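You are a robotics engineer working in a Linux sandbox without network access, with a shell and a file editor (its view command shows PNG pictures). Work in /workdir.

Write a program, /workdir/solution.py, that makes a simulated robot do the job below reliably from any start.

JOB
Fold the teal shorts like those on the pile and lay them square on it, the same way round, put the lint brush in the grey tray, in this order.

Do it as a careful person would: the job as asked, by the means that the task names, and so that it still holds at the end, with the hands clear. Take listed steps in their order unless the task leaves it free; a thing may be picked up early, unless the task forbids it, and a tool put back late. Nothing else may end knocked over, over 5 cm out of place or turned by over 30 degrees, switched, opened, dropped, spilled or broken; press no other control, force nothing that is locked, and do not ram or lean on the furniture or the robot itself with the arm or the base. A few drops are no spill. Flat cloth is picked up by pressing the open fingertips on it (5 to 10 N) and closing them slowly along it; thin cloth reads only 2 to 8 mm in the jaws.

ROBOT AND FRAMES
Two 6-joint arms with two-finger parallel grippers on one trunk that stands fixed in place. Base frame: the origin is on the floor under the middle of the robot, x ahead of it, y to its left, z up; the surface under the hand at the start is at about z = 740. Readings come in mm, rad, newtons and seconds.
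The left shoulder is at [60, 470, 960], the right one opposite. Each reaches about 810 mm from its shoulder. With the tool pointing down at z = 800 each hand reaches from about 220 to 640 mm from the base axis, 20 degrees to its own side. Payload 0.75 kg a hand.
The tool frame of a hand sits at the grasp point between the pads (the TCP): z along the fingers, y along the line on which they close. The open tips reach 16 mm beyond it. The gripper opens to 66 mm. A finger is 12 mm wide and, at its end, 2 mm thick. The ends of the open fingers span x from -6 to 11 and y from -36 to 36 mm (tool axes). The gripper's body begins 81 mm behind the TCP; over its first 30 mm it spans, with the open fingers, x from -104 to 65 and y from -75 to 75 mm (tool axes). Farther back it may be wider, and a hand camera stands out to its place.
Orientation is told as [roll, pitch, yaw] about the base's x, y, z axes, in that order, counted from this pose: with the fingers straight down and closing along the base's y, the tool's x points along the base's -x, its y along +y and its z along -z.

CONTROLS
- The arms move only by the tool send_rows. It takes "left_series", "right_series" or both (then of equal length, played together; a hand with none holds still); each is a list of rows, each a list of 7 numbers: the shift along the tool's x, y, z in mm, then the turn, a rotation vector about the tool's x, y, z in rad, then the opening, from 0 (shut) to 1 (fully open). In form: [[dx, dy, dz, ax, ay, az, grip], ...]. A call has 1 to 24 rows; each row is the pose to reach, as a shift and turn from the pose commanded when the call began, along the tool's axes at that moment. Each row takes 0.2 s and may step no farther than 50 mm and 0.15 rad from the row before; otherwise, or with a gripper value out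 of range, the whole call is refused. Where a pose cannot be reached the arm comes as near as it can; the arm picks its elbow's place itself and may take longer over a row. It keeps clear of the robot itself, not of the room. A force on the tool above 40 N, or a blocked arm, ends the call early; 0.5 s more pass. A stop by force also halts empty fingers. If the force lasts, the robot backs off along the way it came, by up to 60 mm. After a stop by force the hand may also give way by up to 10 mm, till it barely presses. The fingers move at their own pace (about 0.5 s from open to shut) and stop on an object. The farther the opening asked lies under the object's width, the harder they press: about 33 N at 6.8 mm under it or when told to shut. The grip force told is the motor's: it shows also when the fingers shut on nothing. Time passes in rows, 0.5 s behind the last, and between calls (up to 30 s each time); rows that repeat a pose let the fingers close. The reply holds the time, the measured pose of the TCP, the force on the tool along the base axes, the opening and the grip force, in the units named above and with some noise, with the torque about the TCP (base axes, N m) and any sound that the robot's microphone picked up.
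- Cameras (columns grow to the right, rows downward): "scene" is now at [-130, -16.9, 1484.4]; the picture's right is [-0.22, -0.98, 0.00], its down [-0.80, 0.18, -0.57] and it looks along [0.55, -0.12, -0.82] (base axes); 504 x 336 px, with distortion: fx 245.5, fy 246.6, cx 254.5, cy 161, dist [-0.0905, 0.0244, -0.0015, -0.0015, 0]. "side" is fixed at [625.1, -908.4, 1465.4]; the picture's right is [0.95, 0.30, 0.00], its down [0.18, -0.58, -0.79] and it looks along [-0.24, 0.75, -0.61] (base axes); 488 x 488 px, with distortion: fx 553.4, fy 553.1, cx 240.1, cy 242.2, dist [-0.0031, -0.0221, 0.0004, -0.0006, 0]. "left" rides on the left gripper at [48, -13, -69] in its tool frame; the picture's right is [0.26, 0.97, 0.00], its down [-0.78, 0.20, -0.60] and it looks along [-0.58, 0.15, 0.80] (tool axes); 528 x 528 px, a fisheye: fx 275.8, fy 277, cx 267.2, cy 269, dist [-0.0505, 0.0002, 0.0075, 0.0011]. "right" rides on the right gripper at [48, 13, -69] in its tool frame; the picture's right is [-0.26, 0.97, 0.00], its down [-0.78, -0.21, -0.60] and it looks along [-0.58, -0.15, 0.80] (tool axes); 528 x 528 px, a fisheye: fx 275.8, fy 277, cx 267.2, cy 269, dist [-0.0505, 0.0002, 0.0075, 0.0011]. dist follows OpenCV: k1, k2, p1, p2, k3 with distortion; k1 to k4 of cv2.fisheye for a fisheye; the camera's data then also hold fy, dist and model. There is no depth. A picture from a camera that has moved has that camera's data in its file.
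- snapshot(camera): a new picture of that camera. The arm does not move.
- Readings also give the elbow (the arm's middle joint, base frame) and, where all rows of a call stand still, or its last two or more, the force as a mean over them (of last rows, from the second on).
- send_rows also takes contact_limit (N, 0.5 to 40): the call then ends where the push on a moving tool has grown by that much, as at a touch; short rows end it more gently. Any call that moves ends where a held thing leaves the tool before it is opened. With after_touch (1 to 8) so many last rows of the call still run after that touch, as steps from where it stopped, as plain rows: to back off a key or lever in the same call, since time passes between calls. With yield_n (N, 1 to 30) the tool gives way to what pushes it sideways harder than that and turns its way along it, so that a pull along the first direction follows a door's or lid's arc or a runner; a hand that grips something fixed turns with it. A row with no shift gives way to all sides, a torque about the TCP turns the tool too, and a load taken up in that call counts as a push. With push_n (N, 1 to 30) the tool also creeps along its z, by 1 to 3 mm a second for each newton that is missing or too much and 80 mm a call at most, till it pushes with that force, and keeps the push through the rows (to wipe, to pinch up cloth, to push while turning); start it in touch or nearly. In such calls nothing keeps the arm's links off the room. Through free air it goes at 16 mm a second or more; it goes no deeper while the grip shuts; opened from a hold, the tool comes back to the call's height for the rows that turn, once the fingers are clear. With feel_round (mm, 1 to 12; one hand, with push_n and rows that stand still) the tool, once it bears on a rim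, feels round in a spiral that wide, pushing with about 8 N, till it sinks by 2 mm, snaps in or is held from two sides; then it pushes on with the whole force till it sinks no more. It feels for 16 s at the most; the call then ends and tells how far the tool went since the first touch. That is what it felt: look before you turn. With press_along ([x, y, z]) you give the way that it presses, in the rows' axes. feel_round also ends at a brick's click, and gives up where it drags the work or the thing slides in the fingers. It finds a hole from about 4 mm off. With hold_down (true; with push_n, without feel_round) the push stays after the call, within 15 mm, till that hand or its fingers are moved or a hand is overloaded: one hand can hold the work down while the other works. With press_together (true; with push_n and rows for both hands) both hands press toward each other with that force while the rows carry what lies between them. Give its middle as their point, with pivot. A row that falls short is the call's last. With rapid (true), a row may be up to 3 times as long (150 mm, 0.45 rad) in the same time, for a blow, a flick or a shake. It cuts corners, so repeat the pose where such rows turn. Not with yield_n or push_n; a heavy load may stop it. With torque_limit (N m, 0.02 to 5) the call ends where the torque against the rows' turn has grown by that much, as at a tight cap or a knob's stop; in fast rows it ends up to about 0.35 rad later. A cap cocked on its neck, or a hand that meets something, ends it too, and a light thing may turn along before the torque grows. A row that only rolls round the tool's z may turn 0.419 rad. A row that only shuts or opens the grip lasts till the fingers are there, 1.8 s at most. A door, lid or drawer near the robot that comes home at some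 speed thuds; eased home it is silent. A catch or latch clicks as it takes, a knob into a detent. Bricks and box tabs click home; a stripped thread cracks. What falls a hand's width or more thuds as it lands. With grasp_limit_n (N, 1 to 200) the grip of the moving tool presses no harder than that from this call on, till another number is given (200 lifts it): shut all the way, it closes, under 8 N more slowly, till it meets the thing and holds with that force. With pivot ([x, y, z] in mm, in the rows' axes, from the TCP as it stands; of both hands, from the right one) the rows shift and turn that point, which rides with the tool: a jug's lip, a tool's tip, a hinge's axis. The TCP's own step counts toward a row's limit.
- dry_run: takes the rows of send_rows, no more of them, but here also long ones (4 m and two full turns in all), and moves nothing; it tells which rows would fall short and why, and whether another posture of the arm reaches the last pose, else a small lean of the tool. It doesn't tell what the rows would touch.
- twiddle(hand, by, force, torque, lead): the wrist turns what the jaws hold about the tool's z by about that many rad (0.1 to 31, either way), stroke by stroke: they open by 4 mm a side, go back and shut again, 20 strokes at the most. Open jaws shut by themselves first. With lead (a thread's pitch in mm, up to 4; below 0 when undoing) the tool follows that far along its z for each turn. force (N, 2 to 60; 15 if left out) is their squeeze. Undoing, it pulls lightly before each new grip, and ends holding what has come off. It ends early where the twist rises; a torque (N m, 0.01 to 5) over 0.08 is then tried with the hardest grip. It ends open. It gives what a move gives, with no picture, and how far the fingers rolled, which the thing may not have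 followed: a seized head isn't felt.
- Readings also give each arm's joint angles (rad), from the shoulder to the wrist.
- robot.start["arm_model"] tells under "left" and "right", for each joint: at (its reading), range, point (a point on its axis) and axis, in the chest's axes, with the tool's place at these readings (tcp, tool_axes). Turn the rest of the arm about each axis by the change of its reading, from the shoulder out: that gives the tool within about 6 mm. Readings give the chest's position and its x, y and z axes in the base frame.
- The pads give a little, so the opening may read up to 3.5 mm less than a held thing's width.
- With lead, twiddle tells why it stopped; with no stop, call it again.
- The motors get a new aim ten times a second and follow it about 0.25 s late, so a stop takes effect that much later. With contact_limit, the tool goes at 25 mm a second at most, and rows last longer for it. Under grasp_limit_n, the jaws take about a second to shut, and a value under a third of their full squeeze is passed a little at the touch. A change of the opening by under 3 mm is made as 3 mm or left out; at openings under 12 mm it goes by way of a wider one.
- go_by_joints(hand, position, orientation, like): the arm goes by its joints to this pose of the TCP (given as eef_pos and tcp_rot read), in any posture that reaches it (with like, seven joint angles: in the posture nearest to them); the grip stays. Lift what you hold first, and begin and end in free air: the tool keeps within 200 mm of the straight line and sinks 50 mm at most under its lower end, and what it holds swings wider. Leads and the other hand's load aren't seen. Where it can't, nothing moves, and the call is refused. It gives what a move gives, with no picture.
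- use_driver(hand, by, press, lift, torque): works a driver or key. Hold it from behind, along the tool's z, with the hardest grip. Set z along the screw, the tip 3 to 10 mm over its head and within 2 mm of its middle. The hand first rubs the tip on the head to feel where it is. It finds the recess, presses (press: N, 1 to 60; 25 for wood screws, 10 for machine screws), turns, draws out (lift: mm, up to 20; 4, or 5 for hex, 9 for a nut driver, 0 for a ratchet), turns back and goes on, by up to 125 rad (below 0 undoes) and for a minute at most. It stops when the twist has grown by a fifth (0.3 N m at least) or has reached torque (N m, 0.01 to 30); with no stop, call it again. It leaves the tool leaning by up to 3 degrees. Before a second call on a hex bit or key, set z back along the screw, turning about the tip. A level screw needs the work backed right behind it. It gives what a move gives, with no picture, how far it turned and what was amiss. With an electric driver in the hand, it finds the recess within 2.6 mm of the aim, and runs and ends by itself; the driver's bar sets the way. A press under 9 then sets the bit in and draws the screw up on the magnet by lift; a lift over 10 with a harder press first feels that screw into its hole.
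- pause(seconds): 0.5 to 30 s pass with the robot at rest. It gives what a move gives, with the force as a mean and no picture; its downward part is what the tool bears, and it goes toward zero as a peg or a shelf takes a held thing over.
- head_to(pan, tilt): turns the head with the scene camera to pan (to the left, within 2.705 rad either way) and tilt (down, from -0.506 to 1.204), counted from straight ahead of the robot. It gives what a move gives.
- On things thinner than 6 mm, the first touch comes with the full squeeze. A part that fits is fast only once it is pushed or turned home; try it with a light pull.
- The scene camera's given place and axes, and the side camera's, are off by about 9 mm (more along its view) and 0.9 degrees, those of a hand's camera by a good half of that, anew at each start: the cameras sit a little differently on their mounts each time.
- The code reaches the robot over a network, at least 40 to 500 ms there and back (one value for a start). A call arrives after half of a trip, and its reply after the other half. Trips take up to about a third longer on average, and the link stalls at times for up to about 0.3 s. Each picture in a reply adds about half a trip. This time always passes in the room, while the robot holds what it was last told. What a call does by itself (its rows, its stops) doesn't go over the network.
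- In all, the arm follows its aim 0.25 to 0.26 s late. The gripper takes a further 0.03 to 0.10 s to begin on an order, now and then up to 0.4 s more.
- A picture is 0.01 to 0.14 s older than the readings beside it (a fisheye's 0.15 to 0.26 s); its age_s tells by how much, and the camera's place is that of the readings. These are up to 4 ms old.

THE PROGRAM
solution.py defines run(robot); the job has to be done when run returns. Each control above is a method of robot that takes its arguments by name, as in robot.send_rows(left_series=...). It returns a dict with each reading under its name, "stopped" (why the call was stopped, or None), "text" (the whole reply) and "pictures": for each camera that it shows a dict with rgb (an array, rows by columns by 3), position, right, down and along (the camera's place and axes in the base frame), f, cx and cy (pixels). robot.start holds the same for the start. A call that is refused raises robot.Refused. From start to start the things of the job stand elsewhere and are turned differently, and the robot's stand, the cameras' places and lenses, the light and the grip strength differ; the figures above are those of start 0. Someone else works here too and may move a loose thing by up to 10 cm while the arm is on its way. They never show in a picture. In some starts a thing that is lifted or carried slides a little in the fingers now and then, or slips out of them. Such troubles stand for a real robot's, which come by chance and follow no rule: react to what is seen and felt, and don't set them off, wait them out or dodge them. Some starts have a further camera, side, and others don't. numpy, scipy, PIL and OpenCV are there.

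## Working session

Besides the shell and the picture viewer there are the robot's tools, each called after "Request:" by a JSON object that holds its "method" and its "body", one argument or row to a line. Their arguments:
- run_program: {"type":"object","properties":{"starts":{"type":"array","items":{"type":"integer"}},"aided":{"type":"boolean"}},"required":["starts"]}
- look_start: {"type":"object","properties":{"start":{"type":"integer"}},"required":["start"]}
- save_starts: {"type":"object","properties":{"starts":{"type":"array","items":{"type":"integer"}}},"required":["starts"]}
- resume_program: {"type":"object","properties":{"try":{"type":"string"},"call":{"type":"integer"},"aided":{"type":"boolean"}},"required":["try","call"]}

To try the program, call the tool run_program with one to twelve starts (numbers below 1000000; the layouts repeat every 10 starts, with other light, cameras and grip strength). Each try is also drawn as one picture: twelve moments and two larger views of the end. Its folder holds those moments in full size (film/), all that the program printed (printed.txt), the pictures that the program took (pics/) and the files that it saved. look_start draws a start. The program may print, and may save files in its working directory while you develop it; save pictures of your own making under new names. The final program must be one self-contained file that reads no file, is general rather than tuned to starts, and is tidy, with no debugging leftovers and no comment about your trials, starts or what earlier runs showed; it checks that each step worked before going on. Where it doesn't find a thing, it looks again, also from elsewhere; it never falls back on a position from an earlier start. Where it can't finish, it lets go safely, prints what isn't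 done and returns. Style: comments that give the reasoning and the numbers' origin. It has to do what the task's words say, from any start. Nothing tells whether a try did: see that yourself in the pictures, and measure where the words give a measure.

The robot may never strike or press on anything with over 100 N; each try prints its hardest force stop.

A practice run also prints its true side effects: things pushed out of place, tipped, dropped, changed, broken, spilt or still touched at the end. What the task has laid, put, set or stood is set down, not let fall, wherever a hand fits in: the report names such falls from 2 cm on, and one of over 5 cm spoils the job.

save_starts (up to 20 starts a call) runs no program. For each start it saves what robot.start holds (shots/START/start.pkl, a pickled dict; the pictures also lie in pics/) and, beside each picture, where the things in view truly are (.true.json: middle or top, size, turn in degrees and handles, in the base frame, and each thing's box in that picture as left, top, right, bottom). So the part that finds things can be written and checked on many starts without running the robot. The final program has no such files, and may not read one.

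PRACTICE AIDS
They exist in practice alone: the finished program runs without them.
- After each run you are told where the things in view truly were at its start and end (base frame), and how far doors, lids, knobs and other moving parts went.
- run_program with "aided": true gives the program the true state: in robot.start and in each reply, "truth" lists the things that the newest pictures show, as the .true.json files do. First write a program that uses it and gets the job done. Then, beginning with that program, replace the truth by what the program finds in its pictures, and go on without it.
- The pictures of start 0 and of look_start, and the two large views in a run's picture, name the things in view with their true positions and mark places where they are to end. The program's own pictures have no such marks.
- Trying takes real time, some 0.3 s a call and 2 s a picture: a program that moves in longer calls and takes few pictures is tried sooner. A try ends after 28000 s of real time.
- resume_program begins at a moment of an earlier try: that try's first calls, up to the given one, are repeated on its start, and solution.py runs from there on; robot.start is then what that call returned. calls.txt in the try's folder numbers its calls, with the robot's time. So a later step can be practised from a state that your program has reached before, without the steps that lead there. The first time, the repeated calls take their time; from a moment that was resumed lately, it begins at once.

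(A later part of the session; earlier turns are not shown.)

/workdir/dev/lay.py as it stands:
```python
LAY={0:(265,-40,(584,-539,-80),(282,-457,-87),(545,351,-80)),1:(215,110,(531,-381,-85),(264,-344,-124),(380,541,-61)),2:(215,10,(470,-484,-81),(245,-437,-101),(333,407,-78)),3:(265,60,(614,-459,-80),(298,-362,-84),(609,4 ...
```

View /workdir/dev/m.png

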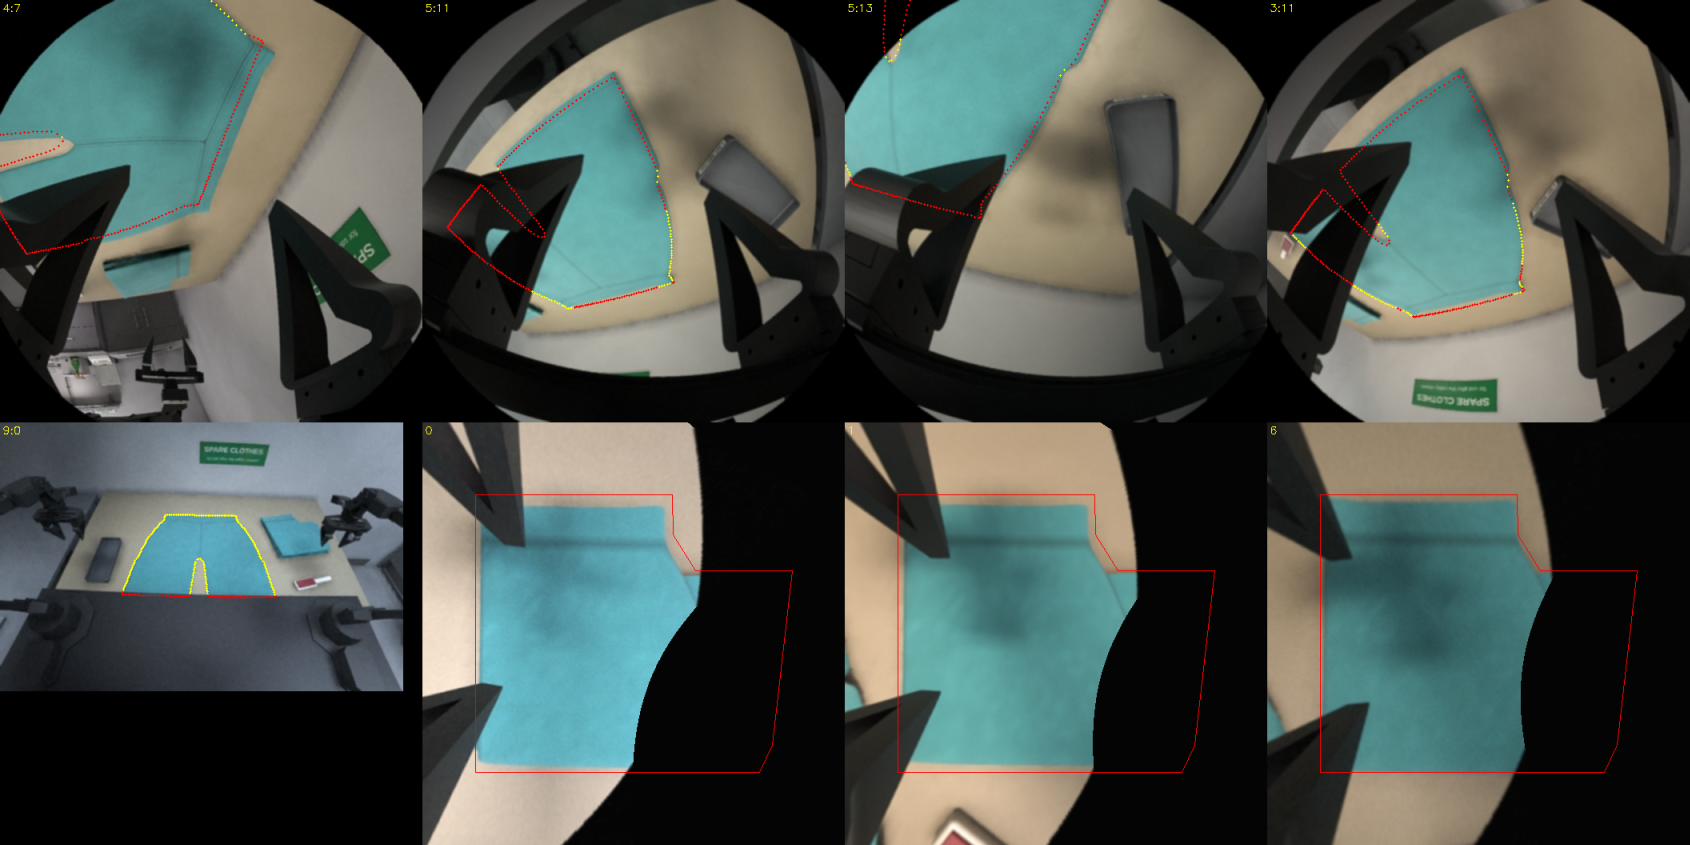

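```bash
cd /workdir; ls; ls dev dev/src; cat dev/src/a_base.py
```

```text
dev
pics
runs
shots
solution.py
start0
dev:
calib1.pkl
calib1.py
calib2.pkl
calib2.py
cam.py
e1.py
e10.py
e2.py
e3.py
e4.py
e5.py
e6.py
e7.py
e8.py
e9.py
fitcam.py
geo.py
grid.py
lay.py
lib0.py
lib1.py
lib2.py
m.png
m2.png
mont.py
show.sh
src
t2.py
t_cal.py
templ.py

dev/src:
a_base.py
b_see.py
c_arm.py
"""Fold the teal shorts, lay them on their pile, then put the lint brush in the grey tray.

The shorts only keep their shape when two hands carry them, and the left hand cannot reach
the pile where it stands. So the pile is slid towards the middle, takes the shorts, and is
slid back to its place. The brush is within reach of one hand and the tray of the other, so
the brush is set down once between them.

Lengths are in mm and angles in degrees, in the base frame. A hand's place is always that of
the point between its fingertips.
"""
import copy

import cv2
import numpy as np
from scipy.ndimage import map_coordinates
from scipy.optimize import least_squares
from scipy.spatial.transform import Rotation

# ---------------------------------------------------------------- the things and the robot

TABLE = 740.0
CLOTH = TABLE + 2.5  # top of one layer

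# Half of the open shorts as (distance below the waistband, distance from the middle seam):
# down the side seam, along the hem and up the inside of the leg. Measured in top views.
SIDE = np.array([(0, 197), (40, 198), (60, 210), (100, 231), (140, 249), (180, 263), (220, 274),
                 (260, 282), (285, 285), (305, 297), (480, 317)], float)
INSEAM = np.array([(480, 37), (330, 21), (305, 16), (294, 8), (288, 0)], float)
LENGTH = SIDE[-1, 0]

# The pairs on the pile are folded left half onto right half, then across with the legs under.
# In the pile's own axes x points to the waistband and y to the middle seam.
PILE_HALF = np.array([139.0, 158.5])
PILE_TOP = TABLE + 32
PILE_OUTLINE = np.array([(139, 158), (-139, 158), (-139, -126), (-112, -139), (63, -159), (63, -62),
                         (99, -40), (139, -39)], float)

BRUSH_HALF = np.array([92.5, 23.0])  # its x points along the handle
BRUSH_PAD = -40.0  # middle of the red pad, along x
TRAY_HALF = np.array([120.0, 50.0])
TRAY_RIM = TABLE + 28
TRAY_FLOOR = TABLE + 4

HANDS = ("left", "right")
SHOULDER = {"left": np.array([60.0, 470, 960]), "right": np.array([60.0, -470, 960])}
TIP = 16.0  # the fingertips lie this far beyond the TCP
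WRIST = 216.0  # and this far beyond the wrist's centre (from the arm model)
WRIST_REACH = 585.0  # the wrist gets 606 from the shoulder, but follows badly near that
OPEN = 66.0
UP = np.array([0.0, 0, 1])
FINGERS_DOWN = np.diag([-1.0, 1, -1])


class GiveUp(Exception):
    """A step has failed and cannot be put right."""


# ---------------------------------------------------------------- geometry

def vec(*parts):
    return np.hstack(parts).astype(float)


def length(v):
    return float(np.linalg.norm(v))


def heading(v):
    return float(np.degrees(np.arctan2(v[1], v[0])))


def spin(rotation_vector):
    return Rotation.from_rotvec(np.radians(rotation_vector)).as_matrix()


def wrap(angle, period=360):
    return (angle + period / 2) % period - period / 2


def box(half):
    return np.array([(1, 1), (-1, 1), (-1, -1), (1, -1)]) * half


class Frame:
    """Where a thing lies on the table and how it is turned."""

    def __init__(self, xy, yaw):
        self.xy, self.yaw = vec(xy), float(yaw)
        c, s = np.cos(np.radians(yaw)), np.sin(np.radians(yaw))
        self.axes = np.array([[c, s], [-s, c]])

    def at(self, local):
        return self.xy + np.asarray(local, float) @ self.axes

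    def local(self, xy):
        return (np.asarray(xy, float) - self.xy) @ self.axes.T

    def towards(self, other, part):
        return Frame(self.xy + part * (other.xy - self.xy), self.yaw + part * (other.yaw - self.yaw))

    def gap(self, half, points):
        """How far the nearest of the points is outside a rectangle that lies here."""
        return float((np.abs(self.local(points)) - half).max(axis=-1).min())


def trace(corners, step=8.0, closed=True):
    """Points along an anticlockwise outline, with their outward normals."""
    corners = np.asarray(corners, float)
    ends = np.roll(corners, -1, axis=0) if closed else corners[1:]
    points, normals = [], []
    for a, b in zip(corners, ends):
        count = max(1, int(length(b - a) / step))
        points += [a + (b - a) * (i + 0.5) / count for i in range(count)]
        normals += [np.array([b[1] - a[1], a[0] - b[0]]) / length(b - a)] * count
    return np.array(points), np.array(normals)


# The shorts' own axes start in the middle of the waistband; the legs run along -x.
LEFT_HALF = np.vstack([SIDE, INSEAM]) * (-1, 1)
RIGHT_HALF = LEFT_HALF[::-1] * (1, -1)
OPEN_OUTLINE = np.vstack([LEFT_HALF, RIGHT_HALF[1:]])
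FOLDED_OUTLINE = np.vstack([RIGHT_HALF, (0, 0)])


def half_width(below_waistband):
    return float(np.interp(below_waistband, *SIDE.T))


def tool(yaw=0.0, tilt=0.0):
    """Fingers down, closing along y at yaw 0; tilt swings their tips out along the yaw."""
    return spin((0, 0, yaw)) @ spin((0, -tilt, 0)) @ FINGERS_DOWN


def in_reach(hand, tip, axes):
    return length(tip - WRIST * axes[:, 2] - SHOULDER[hand]) < WRIST_REACH


def leaning(hand, tip, axes, least=0):
    """These tool axes, leant away from the shoulder as far as it takes to reach."""
    pivot = np.cross(tip - SHOULDER[hand], UP)
    for angle in range(least, 71):
        leant = spin(pivot / length(pivot) * angle) @ axes
        if in_reach(hand, tip, leant):
            break
    return leant


def level_tips(hand, tip, yaw):
    """Tool axes that reach with both fingertips at one height, as a pinch needs."""
    for tilt in sorted(range(-45, 46), key=abs):
        if in_reach(hand, tip, tool(yaw, tilt)):
            return tool(yaw, tilt)
    raise GiveUp(f"the {hand} hand cannot reach {np.round(tip[:2])}")
```

```bash
cd /workdir; cat dev/src/b_see.py; cat dev/src/c_arm.py
```

```text
# ---------------------------------------------------------------- seeing

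MAP_ORIGIN = np.array([100.0, -790.0])  # top views cover the whole table
MAP_STEP = 3.0
MAP_SHAPE = (280, 527)


class View:
    """A picture together with the place of the camera that took it."""

    def __init__(self, picture):
        self.lens = picture
        self.position = vec(picture["position"])
        self.axes = np.array([picture["right"], picture["down"], picture["along"]], float)
        # Colour is judged by ratios, which shadows leave alone; +4 keeps black from being noisy.
        self.rgb = cv2.GaussianBlur(picture["rgb"][..., :3].astype(np.float32), (0, 0), 0.8) + 4

    def moved(self, turn, position):
        view = copy.copy(self)
        view.axes, view.position = self.axes @ turn.T, position
        return view

    def project(self, points):
        """Pixels of the points; far outside the picture for those that the lens does not see."""
        x, y, z = np.moveaxis((points - self.position) @ self.axes.T, -1, 0)
        k = self.lens["dist"]
        if self.lens["model"] == "fisheye":
            r = np.hypot(x, y) + 1e-9
            angle = np.arctan2(r, z)
            scale = angle * np.polyval([k[3], k[2], k[1], k[0], 1], angle ** 2) / r
            u, v, seen = x * scale, y * scale, angle < 1.4
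        else:
            a, b = x / np.maximum(z, 1), y / np.maximum(z, 1)
            r2 = a * a + b * b
            scale = np.polyval([k[4], k[1], k[0], 1], r2)
            u = a * scale + 2 * k[2] * a * b + k[3] * (r2 + 2 * a * a)
            v = b * scale + 2 * k[3] * a * b + k[2] * (r2 + 2 * b * b)
            seen = r2 < 3
        pixels = np.stack([self.lens["f"] * u + self.lens["cx"], self.lens["fy"] * v + self.lens["cy"]], -1)
        return np.where(seen[..., None], pixels, -1e4)

    def colours(self, pixels):
        """Red, green and blue at these pixels; nearly black outside the picture."""
        where = [pixels[..., 1], pixels[..., 0]]
        return np.array([map_coordinates(self.rgb[..., c], where, order=1, cval=4) for c in range(3)])

    def top_view(self, height):
        grid = MAP_ORIGIN + MAP_STEP * np.moveaxis(np.indices(MAP_SHAPE), 0, -1)
        return self.colours(self.project(np.dstack([grid, np.full(MAP_SHAPE, height)])))

    def teal_edges(self, points, normals, radius):
        """Look across an expected outline, `radius` pixels each way, for where teal meets table."""
        pixels = self.project(points)
        along = self.project(points + np.cross(normals, UP)) - pixels
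        across = along[:, ::-1] * (1, -1) / (np.linalg.norm(along, axis=1, keepdims=True) + 1e-9)
        across *= np.sign(((self.project(points + normals) - pixels) * across).sum(1))[:, None]
        offsets = np.arange(-radius - 2, radius + 2.1, 0.25)
        rgb = self.colours(pixels[:, None] + offsets[None, :, None] * across[:, None])
        # The step is placed by a measure that is linear in the light, so blur does not shift it.
        excess = (rgb[1] + rgb[2]) / 2 - rgb[0]
        drop = (excess[:, :-16] - excess[:, 16:]) * is_teal(rgb)[:, :-16] * is_table(rgb)[:, 16:]
        found = drop.max(1) > 25
        weights = np.maximum(drop - 0.8 * drop.max(1, keepdims=True), 0)
        weights *= np.abs(np.arange(drop.shape[1]) - drop.argmax(1)[:, None]) < 8
        offset = (weights * offsets[8:-8]).sum(1) / (weights.sum(1) + 1e-9)
        return found, (pixels + offset[:, None] * across)[found], across[found]


def tealness(rgb):
    """About 0.8 on the shorts, 0 on anything grey and -0.2 on the table."""
    return np.log(np.sqrt(rgb[1] * rgb[2]) / rgb[0])


def is_teal(rgb):
    return (tealness(rgb) > 0.3) & (rgb[1] > 45)


def is_table(rgb):
    """Not teal, and brighter than the black robot and the tray."""
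    return (tealness(rgb) < 0.15) & (rgb[0] > 80)


def best_match(evidence, outline, yaws, near=None, within=0):
    """Where an outline best fits a top view that is +1 on the thing, -1 off it, 0 where unknown.

    The inside and a rim of 24 mm round it count alike, so part of a larger patch scores badly.
    The score is 1 at best.
    """
    radius = int(np.linalg.norm(outline, axis=1).max() / MAP_STEP) + 10
    grid = MAP_ORIGIN + MAP_STEP * np.moveaxis(np.indices(MAP_SHAPE), 0, -1)
    allowed = 1 if near is None else np.linalg.norm(grid - near, axis=-1) < within
    best = (-1, None)
    for yaw in yaws:
        inside = np.zeros((2 * radius + 1,) * 2, np.uint8)
        corners = Frame((0, 0), yaw).at(outline)[:, ::-1] / MAP_STEP + radius
        cv2.fillPoly(inside, [np.int32(np.round(corners * 16))], 1, shift=4)
        rim = cv2.dilate(inside, cv2.getStructuringElement(cv2.MORPH_ELLIPSE, (17, 17))) - inside
        pattern = np.float32(inside / inside.sum() - rim / rim.sum()) / 2
        score = cv2.filter2D(np.float32(evidence), -1, pattern, borderType=cv2.BORDER_CONSTANT) * allowed
        cell = np.unravel_index(score.argmax(), MAP_SHAPE)
        if score[cell] > best[0]:
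            best = (float(score[cell]), Frame(grid[cell], yaw))
    return best


def teal_evidence(view, height):
    rgb = view.top_view(height)
    return is_teal(rgb) * 1.0 - is_table(rgb)


def fit_edges(model, guess, spread, radii):
    """Adjust the numbers of a model till its outlines lie on the teal edges in the pictures.

    model(numbers) gives (view, points, normals) for each picture; spread says how far off the
    guess may be. Returns the numbers and, for each picture, which points lie on an edge.
    """
    guess = numbers = vec(guess)
    for radius in radii:
        edges = [view.teal_edges(points, normals, radius) for view, points, normals in model(numbers)]

        def misses(trial):
            return [((view.project(points[found]) - pixels) * across).sum(1)
                    for (view, points, _), (found, pixels, across) in zip(model(trial), edges)]

        def cost(trial):
            # Cauchy's loss drops wrong edges; neighbours err alike, so each counts a third.
            miss, scale = np.hstack(misses(trial)), max(1.0, radius / 4)
            robust = np.sign(miss) * scale * np.sqrt(np.log1p((miss / scale) ** 2))
            return vec(robust / 3, (trial - guess) / spread)

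        numbers = least_squares(cost, numbers, x_scale=spread, diff_step=None, ftol=1e-3).x
    on_edge = []
    for (found, _, _), miss in zip(edges, misses(numbers)):
        found[found] = np.abs(miss) < 2.5
        on_edge.append(found)
    return numbers, on_edge


def placed(frame, points, normals, height):
    """An outline laid out on the table, in three dimensions."""
    return (np.column_stack([frame.at(points), np.broadcast_to(height, len(points))]),
            np.column_stack([normals @ frame.axes, np.zeros(len(points))]))


def find_open_shorts(view):
    score, frame = best_match(teal_evidence(view, CLOTH), OPEN_OUTLINE + (LENGTH / 2, 0), range(-30, 31, 2))
    return Frame(frame.at((LENGTH / 2, 0)), frame.yaw) if score > 0.6 else None


def find_pile(view, top=PILE_TOP, near=None):
    score, frame = best_match(teal_evidence(view, (TABLE + top) / 2), PILE_OUTLINE, range(-45, 55, 3), near, 200)
    if score < 0.55:
        return None
    points, normals = trace(PILE_OUTLINE)
    # Sides that face the camera show their foot against the table, the others their top.
    facing = ((view.position[:2] - frame.at(points)) * (normals @ frame.axes)).sum(1) > 0
    heights = np.where(facing, TABLE + 2, top - 2)
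    numbers, _ = fit_edges(lambda n: [(view, *placed(Frame(n[:2], n[2]), points, normals, heights))],
                           vec(frame.xy, frame.yaw), vec(30, 30, 10), (6, 3, 2))
    return Frame(numbers[:2], numbers[2])


def find_brush(view):
    """The red pad gives place and line; the white handle tells which way round it lies."""
    rgb = view.top_view(TABLE + 21)
    red = (np.log(rgb[0] / rgb[1]) > 0.6) & (rgb[0] > 60)
    _, labels, stats, _ = cv2.connectedComponentsWithStats(np.uint8(red))
    areas = stats[1:, cv2.CC_STAT_AREA] * MAP_STEP ** 2
    if not len(areas) or not 1500 < areas.max() < 5000:
        return None
    cells = MAP_ORIGIN + MAP_STEP * np.argwhere(labels == 1 + areas.argmax())
    line = heading(np.linalg.eigh(np.cov(cells.T))[1][:, 1])
    handle = np.column_stack([np.linspace(60, 115, 12), np.zeros(12)])

    def whiteness(yaw):
        spots = np.column_stack([Frame(cells.mean(0), yaw).at(handle), np.full(12, TABLE + 12)])
        return np.mean(view.colours(view.project(spots)).min(0))

    pad = Frame(cells.mean(0), max((line, line + 180), key=whiteness))
    return Frame(pad.at((-BRUSH_PAD, 0)), wrap(pad.yaw))


def find_tray(view, height, near=None):
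    """The tray is a grey oblong on the yellowish table."""
    rgb = view.top_view(height)
    blueness = np.log(rgb[2] / rgb[0])
    table = is_table(rgb) & (blueness < np.percentile(blueness[is_table(rgb)], 20) + 0.15)
    grey = ~table & ~is_teal(rgb) & (rgb[1] > 12) & (rgb[0] < 1.3 * rgb[1])
    score, frame = best_match(grey * 1.0 - table, box(TRAY_HALF), range(-90, 90, 3), near, 140)
    return frame if score > 0.55 else None


# ---------------------------------------------------------------- the arms

# How far off each arm may be: six joint zeros, its camera's turn and shift on the mount, and a
# shift of the whole arm. The tool's 2 to 6 degrees stem mostly from the three wrist joints.
ARM_SPREAD = vec(1.2, 1, 1.5, 3, 3, 3.5, [0.5] * 3, [4] * 3, [7] * 3)
HEAD_SPREAD = vec([0.8] * 3, [8] * 3)


class Reading:
    """One arm's reading, and what its errors make of it."""

    def __init__(self, reply, hand, model):
        self.tcp = vec(reply[hand + "_eef_pos"])
        self.axes = Rotation.from_euler("xyz", reply[hand + "_tcp_rot"]).as_matrix() @ FINGERS_DOWN
        turn, shift = np.eye(3), vec(reply["chest position"])
        self.joint_axes, self.levers = [], []
        for angle, zero, axis, point in zip(reply[hand + "_joint angles"], model["at"], model["axis"], model["point"]):
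            if any(axis):  # the list holds one joint that this arm does not have
                axis, point = turn @ axis, turn @ point + shift
                self.joint_axes.append(axis)
                self.levers.append(np.cross(axis, self.tcp - point))
                step = spin(axis * np.degrees(angle - zero))
                turn, shift = step @ turn, step @ (shift - point) + point

    def true(self, errors):
        """The turn from the read to the true tool axes, and the true TCP."""
        return spin(errors[:6] @ self.joint_axes), self.tcp + np.radians(errors[:6]) @ self.levers + errors[12:]

    def true_view(self, view, errors):
        turn, tcp = self.true(errors)
        return view.moved(turn @ spin(self.axes @ errors[6:9]),
                          tcp + turn @ (view.position - self.tcp + self.axes @ errors[9:12]))


def true_head_view(view, errors):
    return view.moved(spin(errors[:3]), view.position + errors[3:])
```

```bash
cd /workdir; cat dev/t_cal.py; cat dev/lib2.py
```

```text
import pickle,glob,sys,time
from PIL import Image
for f in 'a_base b_see c_arm'.split(): exec(open(f'src/{f}.py').read())
np.set_printoptions(precision=1,suppress=True,linewidth=200)
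from lay import LAY
def load(run,s):
    st=pickle.load(open(f'../shots/{s}/start.pkl','rb'));sh=pickle.load(open(f'../runs/{run}_start{s}/shots.pkl','rb'))
    fs=[f for f in sorted(glob.glob(f'../runs/{run}_start{s}/pics/*.png')) if '/000_' not in f]
    return st,[(n,View({**c,'rgb':np.array(Image.open(f))}),r) for (n,c,r),f in zip(sh,fs)]
def calibrate(st,S,skip=()):
    head=S[0][1];sh=find_open_shorts(head);pts,nr=trace(OPEN_OUTLINE)
    shots=[(h,View(st['pictures'][h]),Reading(st,h,st['arm_model'][h])) for h in HANDS]+[(n,v,Reading(r,n,st['arm_model'][n])) for i,(n,v,r) in enumerate(S[1:13]) if i//2 not in skip]
    def model(n):
        o=placed(Frame(n[:2],n[2]),pts,nr,CLOTH);e={'left':n[9:24],'right':n[24:]}
        return [(true_head_view(head,n[3:9]),*o)]+[(r.true_view(v,e[h]),*o) for h,v,r in shots]
    n,ok=fit_edges(model,vec(sh.xy,sh.yaw,np.zeros(36)),vec(30,30,3,HEAD_SPREAD,ARM_SPREAD,ARM_SPREAD),(36,24,12,6,3))
    return n,ok,model,sh
if __name__=='__main__':
  RES=[];out={}
  for s in range(12):
    st,S=load('011',s);t=time.time();n,ok,model,sh=calibrate(st,S);xh,y0,p,br,tr=LAY[s%10];out[s]=n
    T=Frame((xh+480,y0),0);E=Frame(n[:2],n[2]);fix=lambda F:vec(T.at(E.local(F.xy)),F.yaw-E.yaw)
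    hv=true_head_view(S[0][1],n[3:9])
    print(s,'%.0fs'%(time.time()-t),'shorts',n[:3]-vec(T.xy,0),[int(k.sum()) for k in ok],'pile',fix(find_pile(hv))-vec(p[:2],p[2]+90),'brush',fix(find_brush(hv))-br,'tray',(lambda f:f and fix(f)-vec(tr[:2],tr[2]+90))(find_tray(hv,754)))
    zs=[];
    for v,P,N in model(n)[1:]:
        f,px,ac=v.teal_edges(P,N,5);m=((px-v.project(P[f]))*ac).sum(1)/((v.project(P[f]+N[f])-v.project(P[f]))*ac).sum(1);r=np.full(len(P),np.nan);r[f]=m;RES.append(r)
  pickle.dump((RES,out),open('res.pkl','wb'))
import numpy as np, cv2, pickle, time
from scipy.spatial.transform import Rotation as Rot
from scipy.optimize import least_squares
from scipy.ndimage import map_coordinates
import builtins
def print(*a): builtins.print(*a,file=open('log.txt','a'))
np.set_printoptions(precision=1,suppress=True,linewidth=200)
def project(c,P):
    P=np.asarray(P,float);d=P-np.asarray(c['position'],float)
    x=d@np.asarray(c['right']);y=d@np.asarray(c['down']);z=d@np.asarray(c['along'])
    k=c['dist']
    if c['model']=='fisheye':
        r=np.hypot(x,y)+1e-9;t=np.arctan2(r,z);t2=t*t
        td=t*(1+t2*(k[0]+t2*(k[1]+t2*(k[2]+t2*k[3]))))
        u=x/r*td;v=y/r*td;ok=t<1.15
    else:
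        ok=z>1;z=np.maximum(z,1);a=x/z;b=y/z;r2=a*a+b*b
        g=1+r2*(k[0]+r2*(k[1]+r2*k[4]))
        u=a*g+2*k[2]*a*b+k[3]*(r2+2*a*a);v=b*g+k[2]*(r2+2*b*b)+2*k[3]*a*b
        ok&=r2<3
    return np.stack([np.where(ok,c['f']*u+c['cx'],-1e4),np.where(ok,c['fy']*v+c['cy'],-1e4)],-1)
HALF=[(0,0),(0,197),(40,198),(60,210),(100,231),(140,249),(180,263),(220,274),(260,282),(285,285),(305,297),(480,317),(480,37),(330,21),(305,16),(294,8),(288,0)]
def outline(step=8):
    H=np.array(HALF,float);P=np.vstack([H,H[-2:0:-1]*[1,-1],H[:1]]);pts=[];nr=[]
    for a,b in zip(P[:-1],P[1:]):
        L=np.linalg.norm(b-a);n=max(1,int(L/step));t=(b-a)/L
        for f in (np.arange(n)+.5)/n: pts.append(a+f*(b-a));nr.append([-t[1],t[0]])
    return np.array(pts),np.array(nr)
def moved(c,x):
    R=Rot.from_rotvec(np.radians(x[:3])).as_matrix();d=dict(c)
    for k in('right','down','along'): d[k]=R@np.array(c[k])
    d['position']=np.array(c['position'])+x[3:6];return d
def fit(c,xw,y0):
    f=cv2.GaussianBlur(c['rgb'].astype(np.float32),(0,0),1)+4
    T=np.log(np.sqrt(f[...,1]*f[...,2])/f[...,0]);V=f[...,1]
    p,n=outline();P=np.c_[xw-p[:,0],y0+p[:,1],np.full(len(p),742.5)];N=np.c_[-n[:,0],n[:,1],0*n[:,0]]
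    x=np.zeros(6)
    for rad in(30,20,10,5,4):
        d=moved(c,x);uv=project(d,P);nn=project(d,P+N)-uv;tt=project(d,P+np.cross(N,[0,0,1]))-uv
        tt/=np.linalg.norm(tt,axis=1)[:,None]+1e-9;m=np.c_[tt[:,1],-tt[:,0]];m*=np.sign((m*nn).sum(1))[:,None]
        s=np.arange(-rad,rad+.1,.5);Q=uv[:,None]+s[None,:,None]*m[:,None]
        t=map_coordinates(T,[Q[...,1],Q[...,0]],order=1);v=map_coordinates(V,[Q[...,1],Q[...,0]],order=1)
        g=(t[:,:-6]-t[:,6:])*(v[:,6:]>70)*(v[:,:-6]>60);k=g.argmax(1);ok=g.max(1)>.3
        E=uv+s[k+3][:,None]*m
        r=least_squares(lambda x:np.r_[((project(moved(c,x),P[ok])-E[ok])*m[ok]).sum(1),x[3:]/5],x,loss='soft_l1');x=r.x
    return x,ok.sum(),np.median(abs(r.fun))
def which(robot):
    K={(341.7, 87.0, 983.6): 0, (400.5, 335.6, 997.0): 1, (331.2, 122.3, 1026.3): 2, (369.1, 196.0, 1035.6): 3, (374.8, 294.6, 1049.4): 4, (374.1, 184.3, 991.2): 5, (367.6, 197.0, 1008.8): 6, (368.2, 336.3, 1030.2): 7, (373.1, 295.2, 1068.4): 8, (335.8, 107.1, 994.8): 9, (331.4, 121.9, 1018.6): 10, (430.9, 381.2, 1040.6): 11, (311.2, 167.8, 1049.0): 12, (345.0, 235.9, 1045.3): 13, (363.4, 253.8, 984.6): 14, (366.7, 198.4, 969.1): 15, (427.8, 279.1, 989.2): 16, (394.5, 281.5, 1005.6): 17, (372.4, 262.2, 983.4): 18, (322.4, 144.7, 1055.4): 19}
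    return K.get(tuple(robot.start['left_eef_pos']))

R0=np.diag([-1.,1,-1]);UP=np.array([0,0,1.])
SH={'left':np.array([60,470,960.]),'right':np.array([60,-470,960.])}
def rot(ax,deg): return Rot.from_euler(ax,deg,degrees=True).as_matrix()
def rpy2R(r): return Rot.from_euler('xyz',r).as_matrix()@R0
def tool(yaw=0,tilt=0,roll=0): return rot('z',yaw)@rot('y',-tilt)@rot('x',roll)@R0
def V(*a): return np.hstack(a).astype(float)
def wrist_d(h,tip,R): return np.linalg.norm(tip-216*R[:,2]-SH[h])
def lean(h,tip,yaw,mint=0,reach=588):
    tip=V(tip);d=(tip-SH[h])*[1,1,0];d/=np.linalg.norm(d);ax=np.cross(d,UP)
    for t in range(int(mint),100):
        R=Rot.from_rotvec(ax*np.radians(t)).as_matrix()@tool(yaw)
        if wrist_d(h,tip,R)<reach: break
    return R
def tilted(h,tip,yaw,mint=0,reach=588):
    "lean about the closing axis only"
    for t in sorted(range(-80,81),key=abs):
        if abs(t)>=mint and wrist_d(h,V(tip),tool(yaw,t))<reach and (t>=0 or mint==0): return tool(yaw,t)
    print('UNREACHABLE',h,tip);return tool(yaw,45)
class Bot:
    "poses are those of the fingertips, in the true frame; every call starts from the reading"
    def __init__(s,robot):
        s.r=robot;s.last=robot.start;s.truth=robot.start.get('truth');s.dR={};s.dp={};s.g={};s.verbose=False;s.aim={};s.shots=[]
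        nk=s.thing('teal shorts')['neck']
        for h in SH:
            c=robot.start['pictures'][h];x,n,e=fit(c,*nk[:2]);s.dR[h]=Rot.from_rotvec(np.radians(x[:3])).as_matrix()
            tip=s.rawtip(h);s.dp[h]=V(c['position'])+x[3:]+s.dR[h]@(tip-V(c['position']))-tip
            print('cal',h,x[:3],s.dp[h],n,round(e,2));s.dp[h][2]=0;s.dp[h]*=.7
            s.g[h]=min(1,s.last[h+'_width']/66)
    def thing(s,n): return [t for t in s.truth if t['name']==n][-1]
    def rawtip(s,h): return V(s.last[h+'_eef_pos'])+16*rpy2R(s.last[h+'_tcp_rot'])[:,2]
    def pos(s,h): return s.rawtip(h)+s.dp[h]
    def rot(s,h): return s.dR[h]@rpy2R(s.last[h+'_tcp_rot'])
    def force(s,h): return V(s.last[h+'_contact_force'])
    def log(s,tag=''):
        L=s.last
        for h in s.moved:
            print(f"[{L['t']:.1f}] {tag}",h[0],s.pos(h),'e',s.pos(h)-s.aim[h],'F',s.force(h),'w',L[h+'_width'],L[h+'_finger_force'],(L['stopped'] or '')[:70])
    def raw(s,h,p,R):
        Q=s.dR[h].T@R;return p-s.dp[h]-16*Q[:,2],Q
    def rows(s,paths,**kw):
        s.moved=list(paths);n=len(next(iter(paths.values())));base={h:(s.pos(h),s.rot(h)) for h in paths}
        for a in range(0,n,24):
            args={}
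            for h,P in paths.items():
                p0,Q0=s.raw(h,*base[h]);args[h+'_series']=[]
                for p,R,g in P[a:a+24]:
                    base[h]=(p,R);s.aim[h]=p;s.g[h]=g
                    p,Q=s.raw(h,p,R);args[h+'_series'].append([*map(float,Q0.T@(p-p0)),*map(float,Rot.from_matrix(Q0.T@Q).as_rotvec()),float(g)])
            s.last=s.r.send_rows(**args,**kw)
            if s.verbose or max(np.linalg.norm(s.pos(h)-s.aim[h]) for h in paths)>35: print(s.last['text'][:400].replace('\n',' '))
            if s.last['stopped']: s.log('STOP');break
        return s.last
    def go(s,step=40,rstep=.13,n=1,kw={},**T):
        T={h:(v if isinstance(v,list) else [v]) for h,v in T.items()}
        cur={h:(s.pos(h),s.rot(h),s.g[h]) for h in T};paths={h:[] for h in T}
        for k in range(len(next(iter(T.values())))):
            nx={h:tuple(c if v is None else v for v,c in zip(T[h][k],cur[h])) for h in T};m=n
            for h in T:
                m=max(m,int(np.ceil(np.linalg.norm(V(nx[h][0])-cur[h][0])/step)),int(np.ceil(Rot.from_matrix(cur[h][1].T@nx[h][1]).magnitude()/rstep)))
            for h in T:
                rv=Rot.from_matrix(cur[h][1].T@nx[h][1]).as_rotvec()
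                for i in range(1,m+1):
                    f=i/m;paths[h].append((cur[h][0]+f*(V(nx[h][0])-cur[h][0]),cur[h][1]@Rot.from_rotvec(f*rv).as_matrix(),cur[h][2]+f*(nx[h][2]-cur[h][2])))
                cur[h]=(V(nx[h][0]),nx[h][1],nx[h][2])
        return s.rows(paths,**kw)
    def by(s,d,H,**k): return s.go(**k,**{h:(s.pos(h)+d,None,None) for h in H})
    def snap(s,*cams,quiet=False):
        for c in cams:
            s.last={**s.last,**s.r.snapshot(camera=c)}
            seen=s.last.get('truth',[]);names={t['name'] for t in seen}
            s.truth=[q for q in s.truth if q['name'] not in names]+seen
            s.shots.append((c,{k:v for k,v in s.last['pictures'][c].items() if k!='rgb'},{k:v for k,v in s.last.items() if k not in('pictures','text')}))
        pickle.dump(s.shots,open('shots.pkl','wb'))
        t=s.thing('teal shorts')
        if not quiet: print('   truth',np.int32(t['own_corners']).tolist(),np.int32(t['neck']).tolist(),t['top_z'],t['lies_open'])
        return s.last['pictures'][cams[-1]]
    def corners(s):
        t=s.thing('teal shorts');return np.array(t['own_corners']+[t['neck']])
    def frame(s):
        "(u,v)->xy of the right half, from its corners"
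        C=s.corners()[[1,2],:2];a=np.arctan2(*(C[1]-C[0])[::-1])-np.arctan2(119,479);R=rot('z',np.degrees(a))[:2,:2]
        o=C.mean(0)-R@[-240.5,-257.5];return (lambda u,v:o+R@[-u,v]),np.degrees(a)
    def pile(s):
        t=max((t for t in s.truth if t['name']=='folded teal shorts'),key=lambda t:t['centre'][2]);return V(t['centre'][:2]),t['yaw']+90
def R2(a): return rot('z',a)[:2,:2]
def piles(b): return [(np.int32(t['centre'][:2]).tolist(),t['yaw']+90) for t in sorted((t for t in b.truth if t['name']=='folded teal shorts'),key=lambda t:t['centre'][2])]
def park(b,*H):
    b.go(step=48,rstep=.149,**{h:((300,SH[h][1]*.96,984),tool(0),1) for h in H or SH})
def down(b,h,force): return {'push_n':force,'press_along':list(map(float,b.rot(h).T@-UP))}
def touch(b,op,force,z,**T):
    b.go(**{h:[(V(xy,z+60),R,op/66),(V(xy,z+16),None,None)] for h,(xy,R) in T.items()})
    b.go(n=2,**{h:(V(xy,z+8),R,None) for h,(xy,R) in T.items()})
    pa=down(b,next(iter(T)),force)
    b.go(**{h:(V(b.pos(h)[:2],z-2),None,None) for h in T},n=3)
    for i in range(4):
        z0={h:b.pos(h)[2] for h in T}
        b.go(**{h:(None,None,None) for h in T},n=4,kw=pa)
        if all(b.pos(h)[2]<z+7 and abs(b.pos(h)[2]-z0[h])<1 for h in T): break
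    b.log('press');return pa
```

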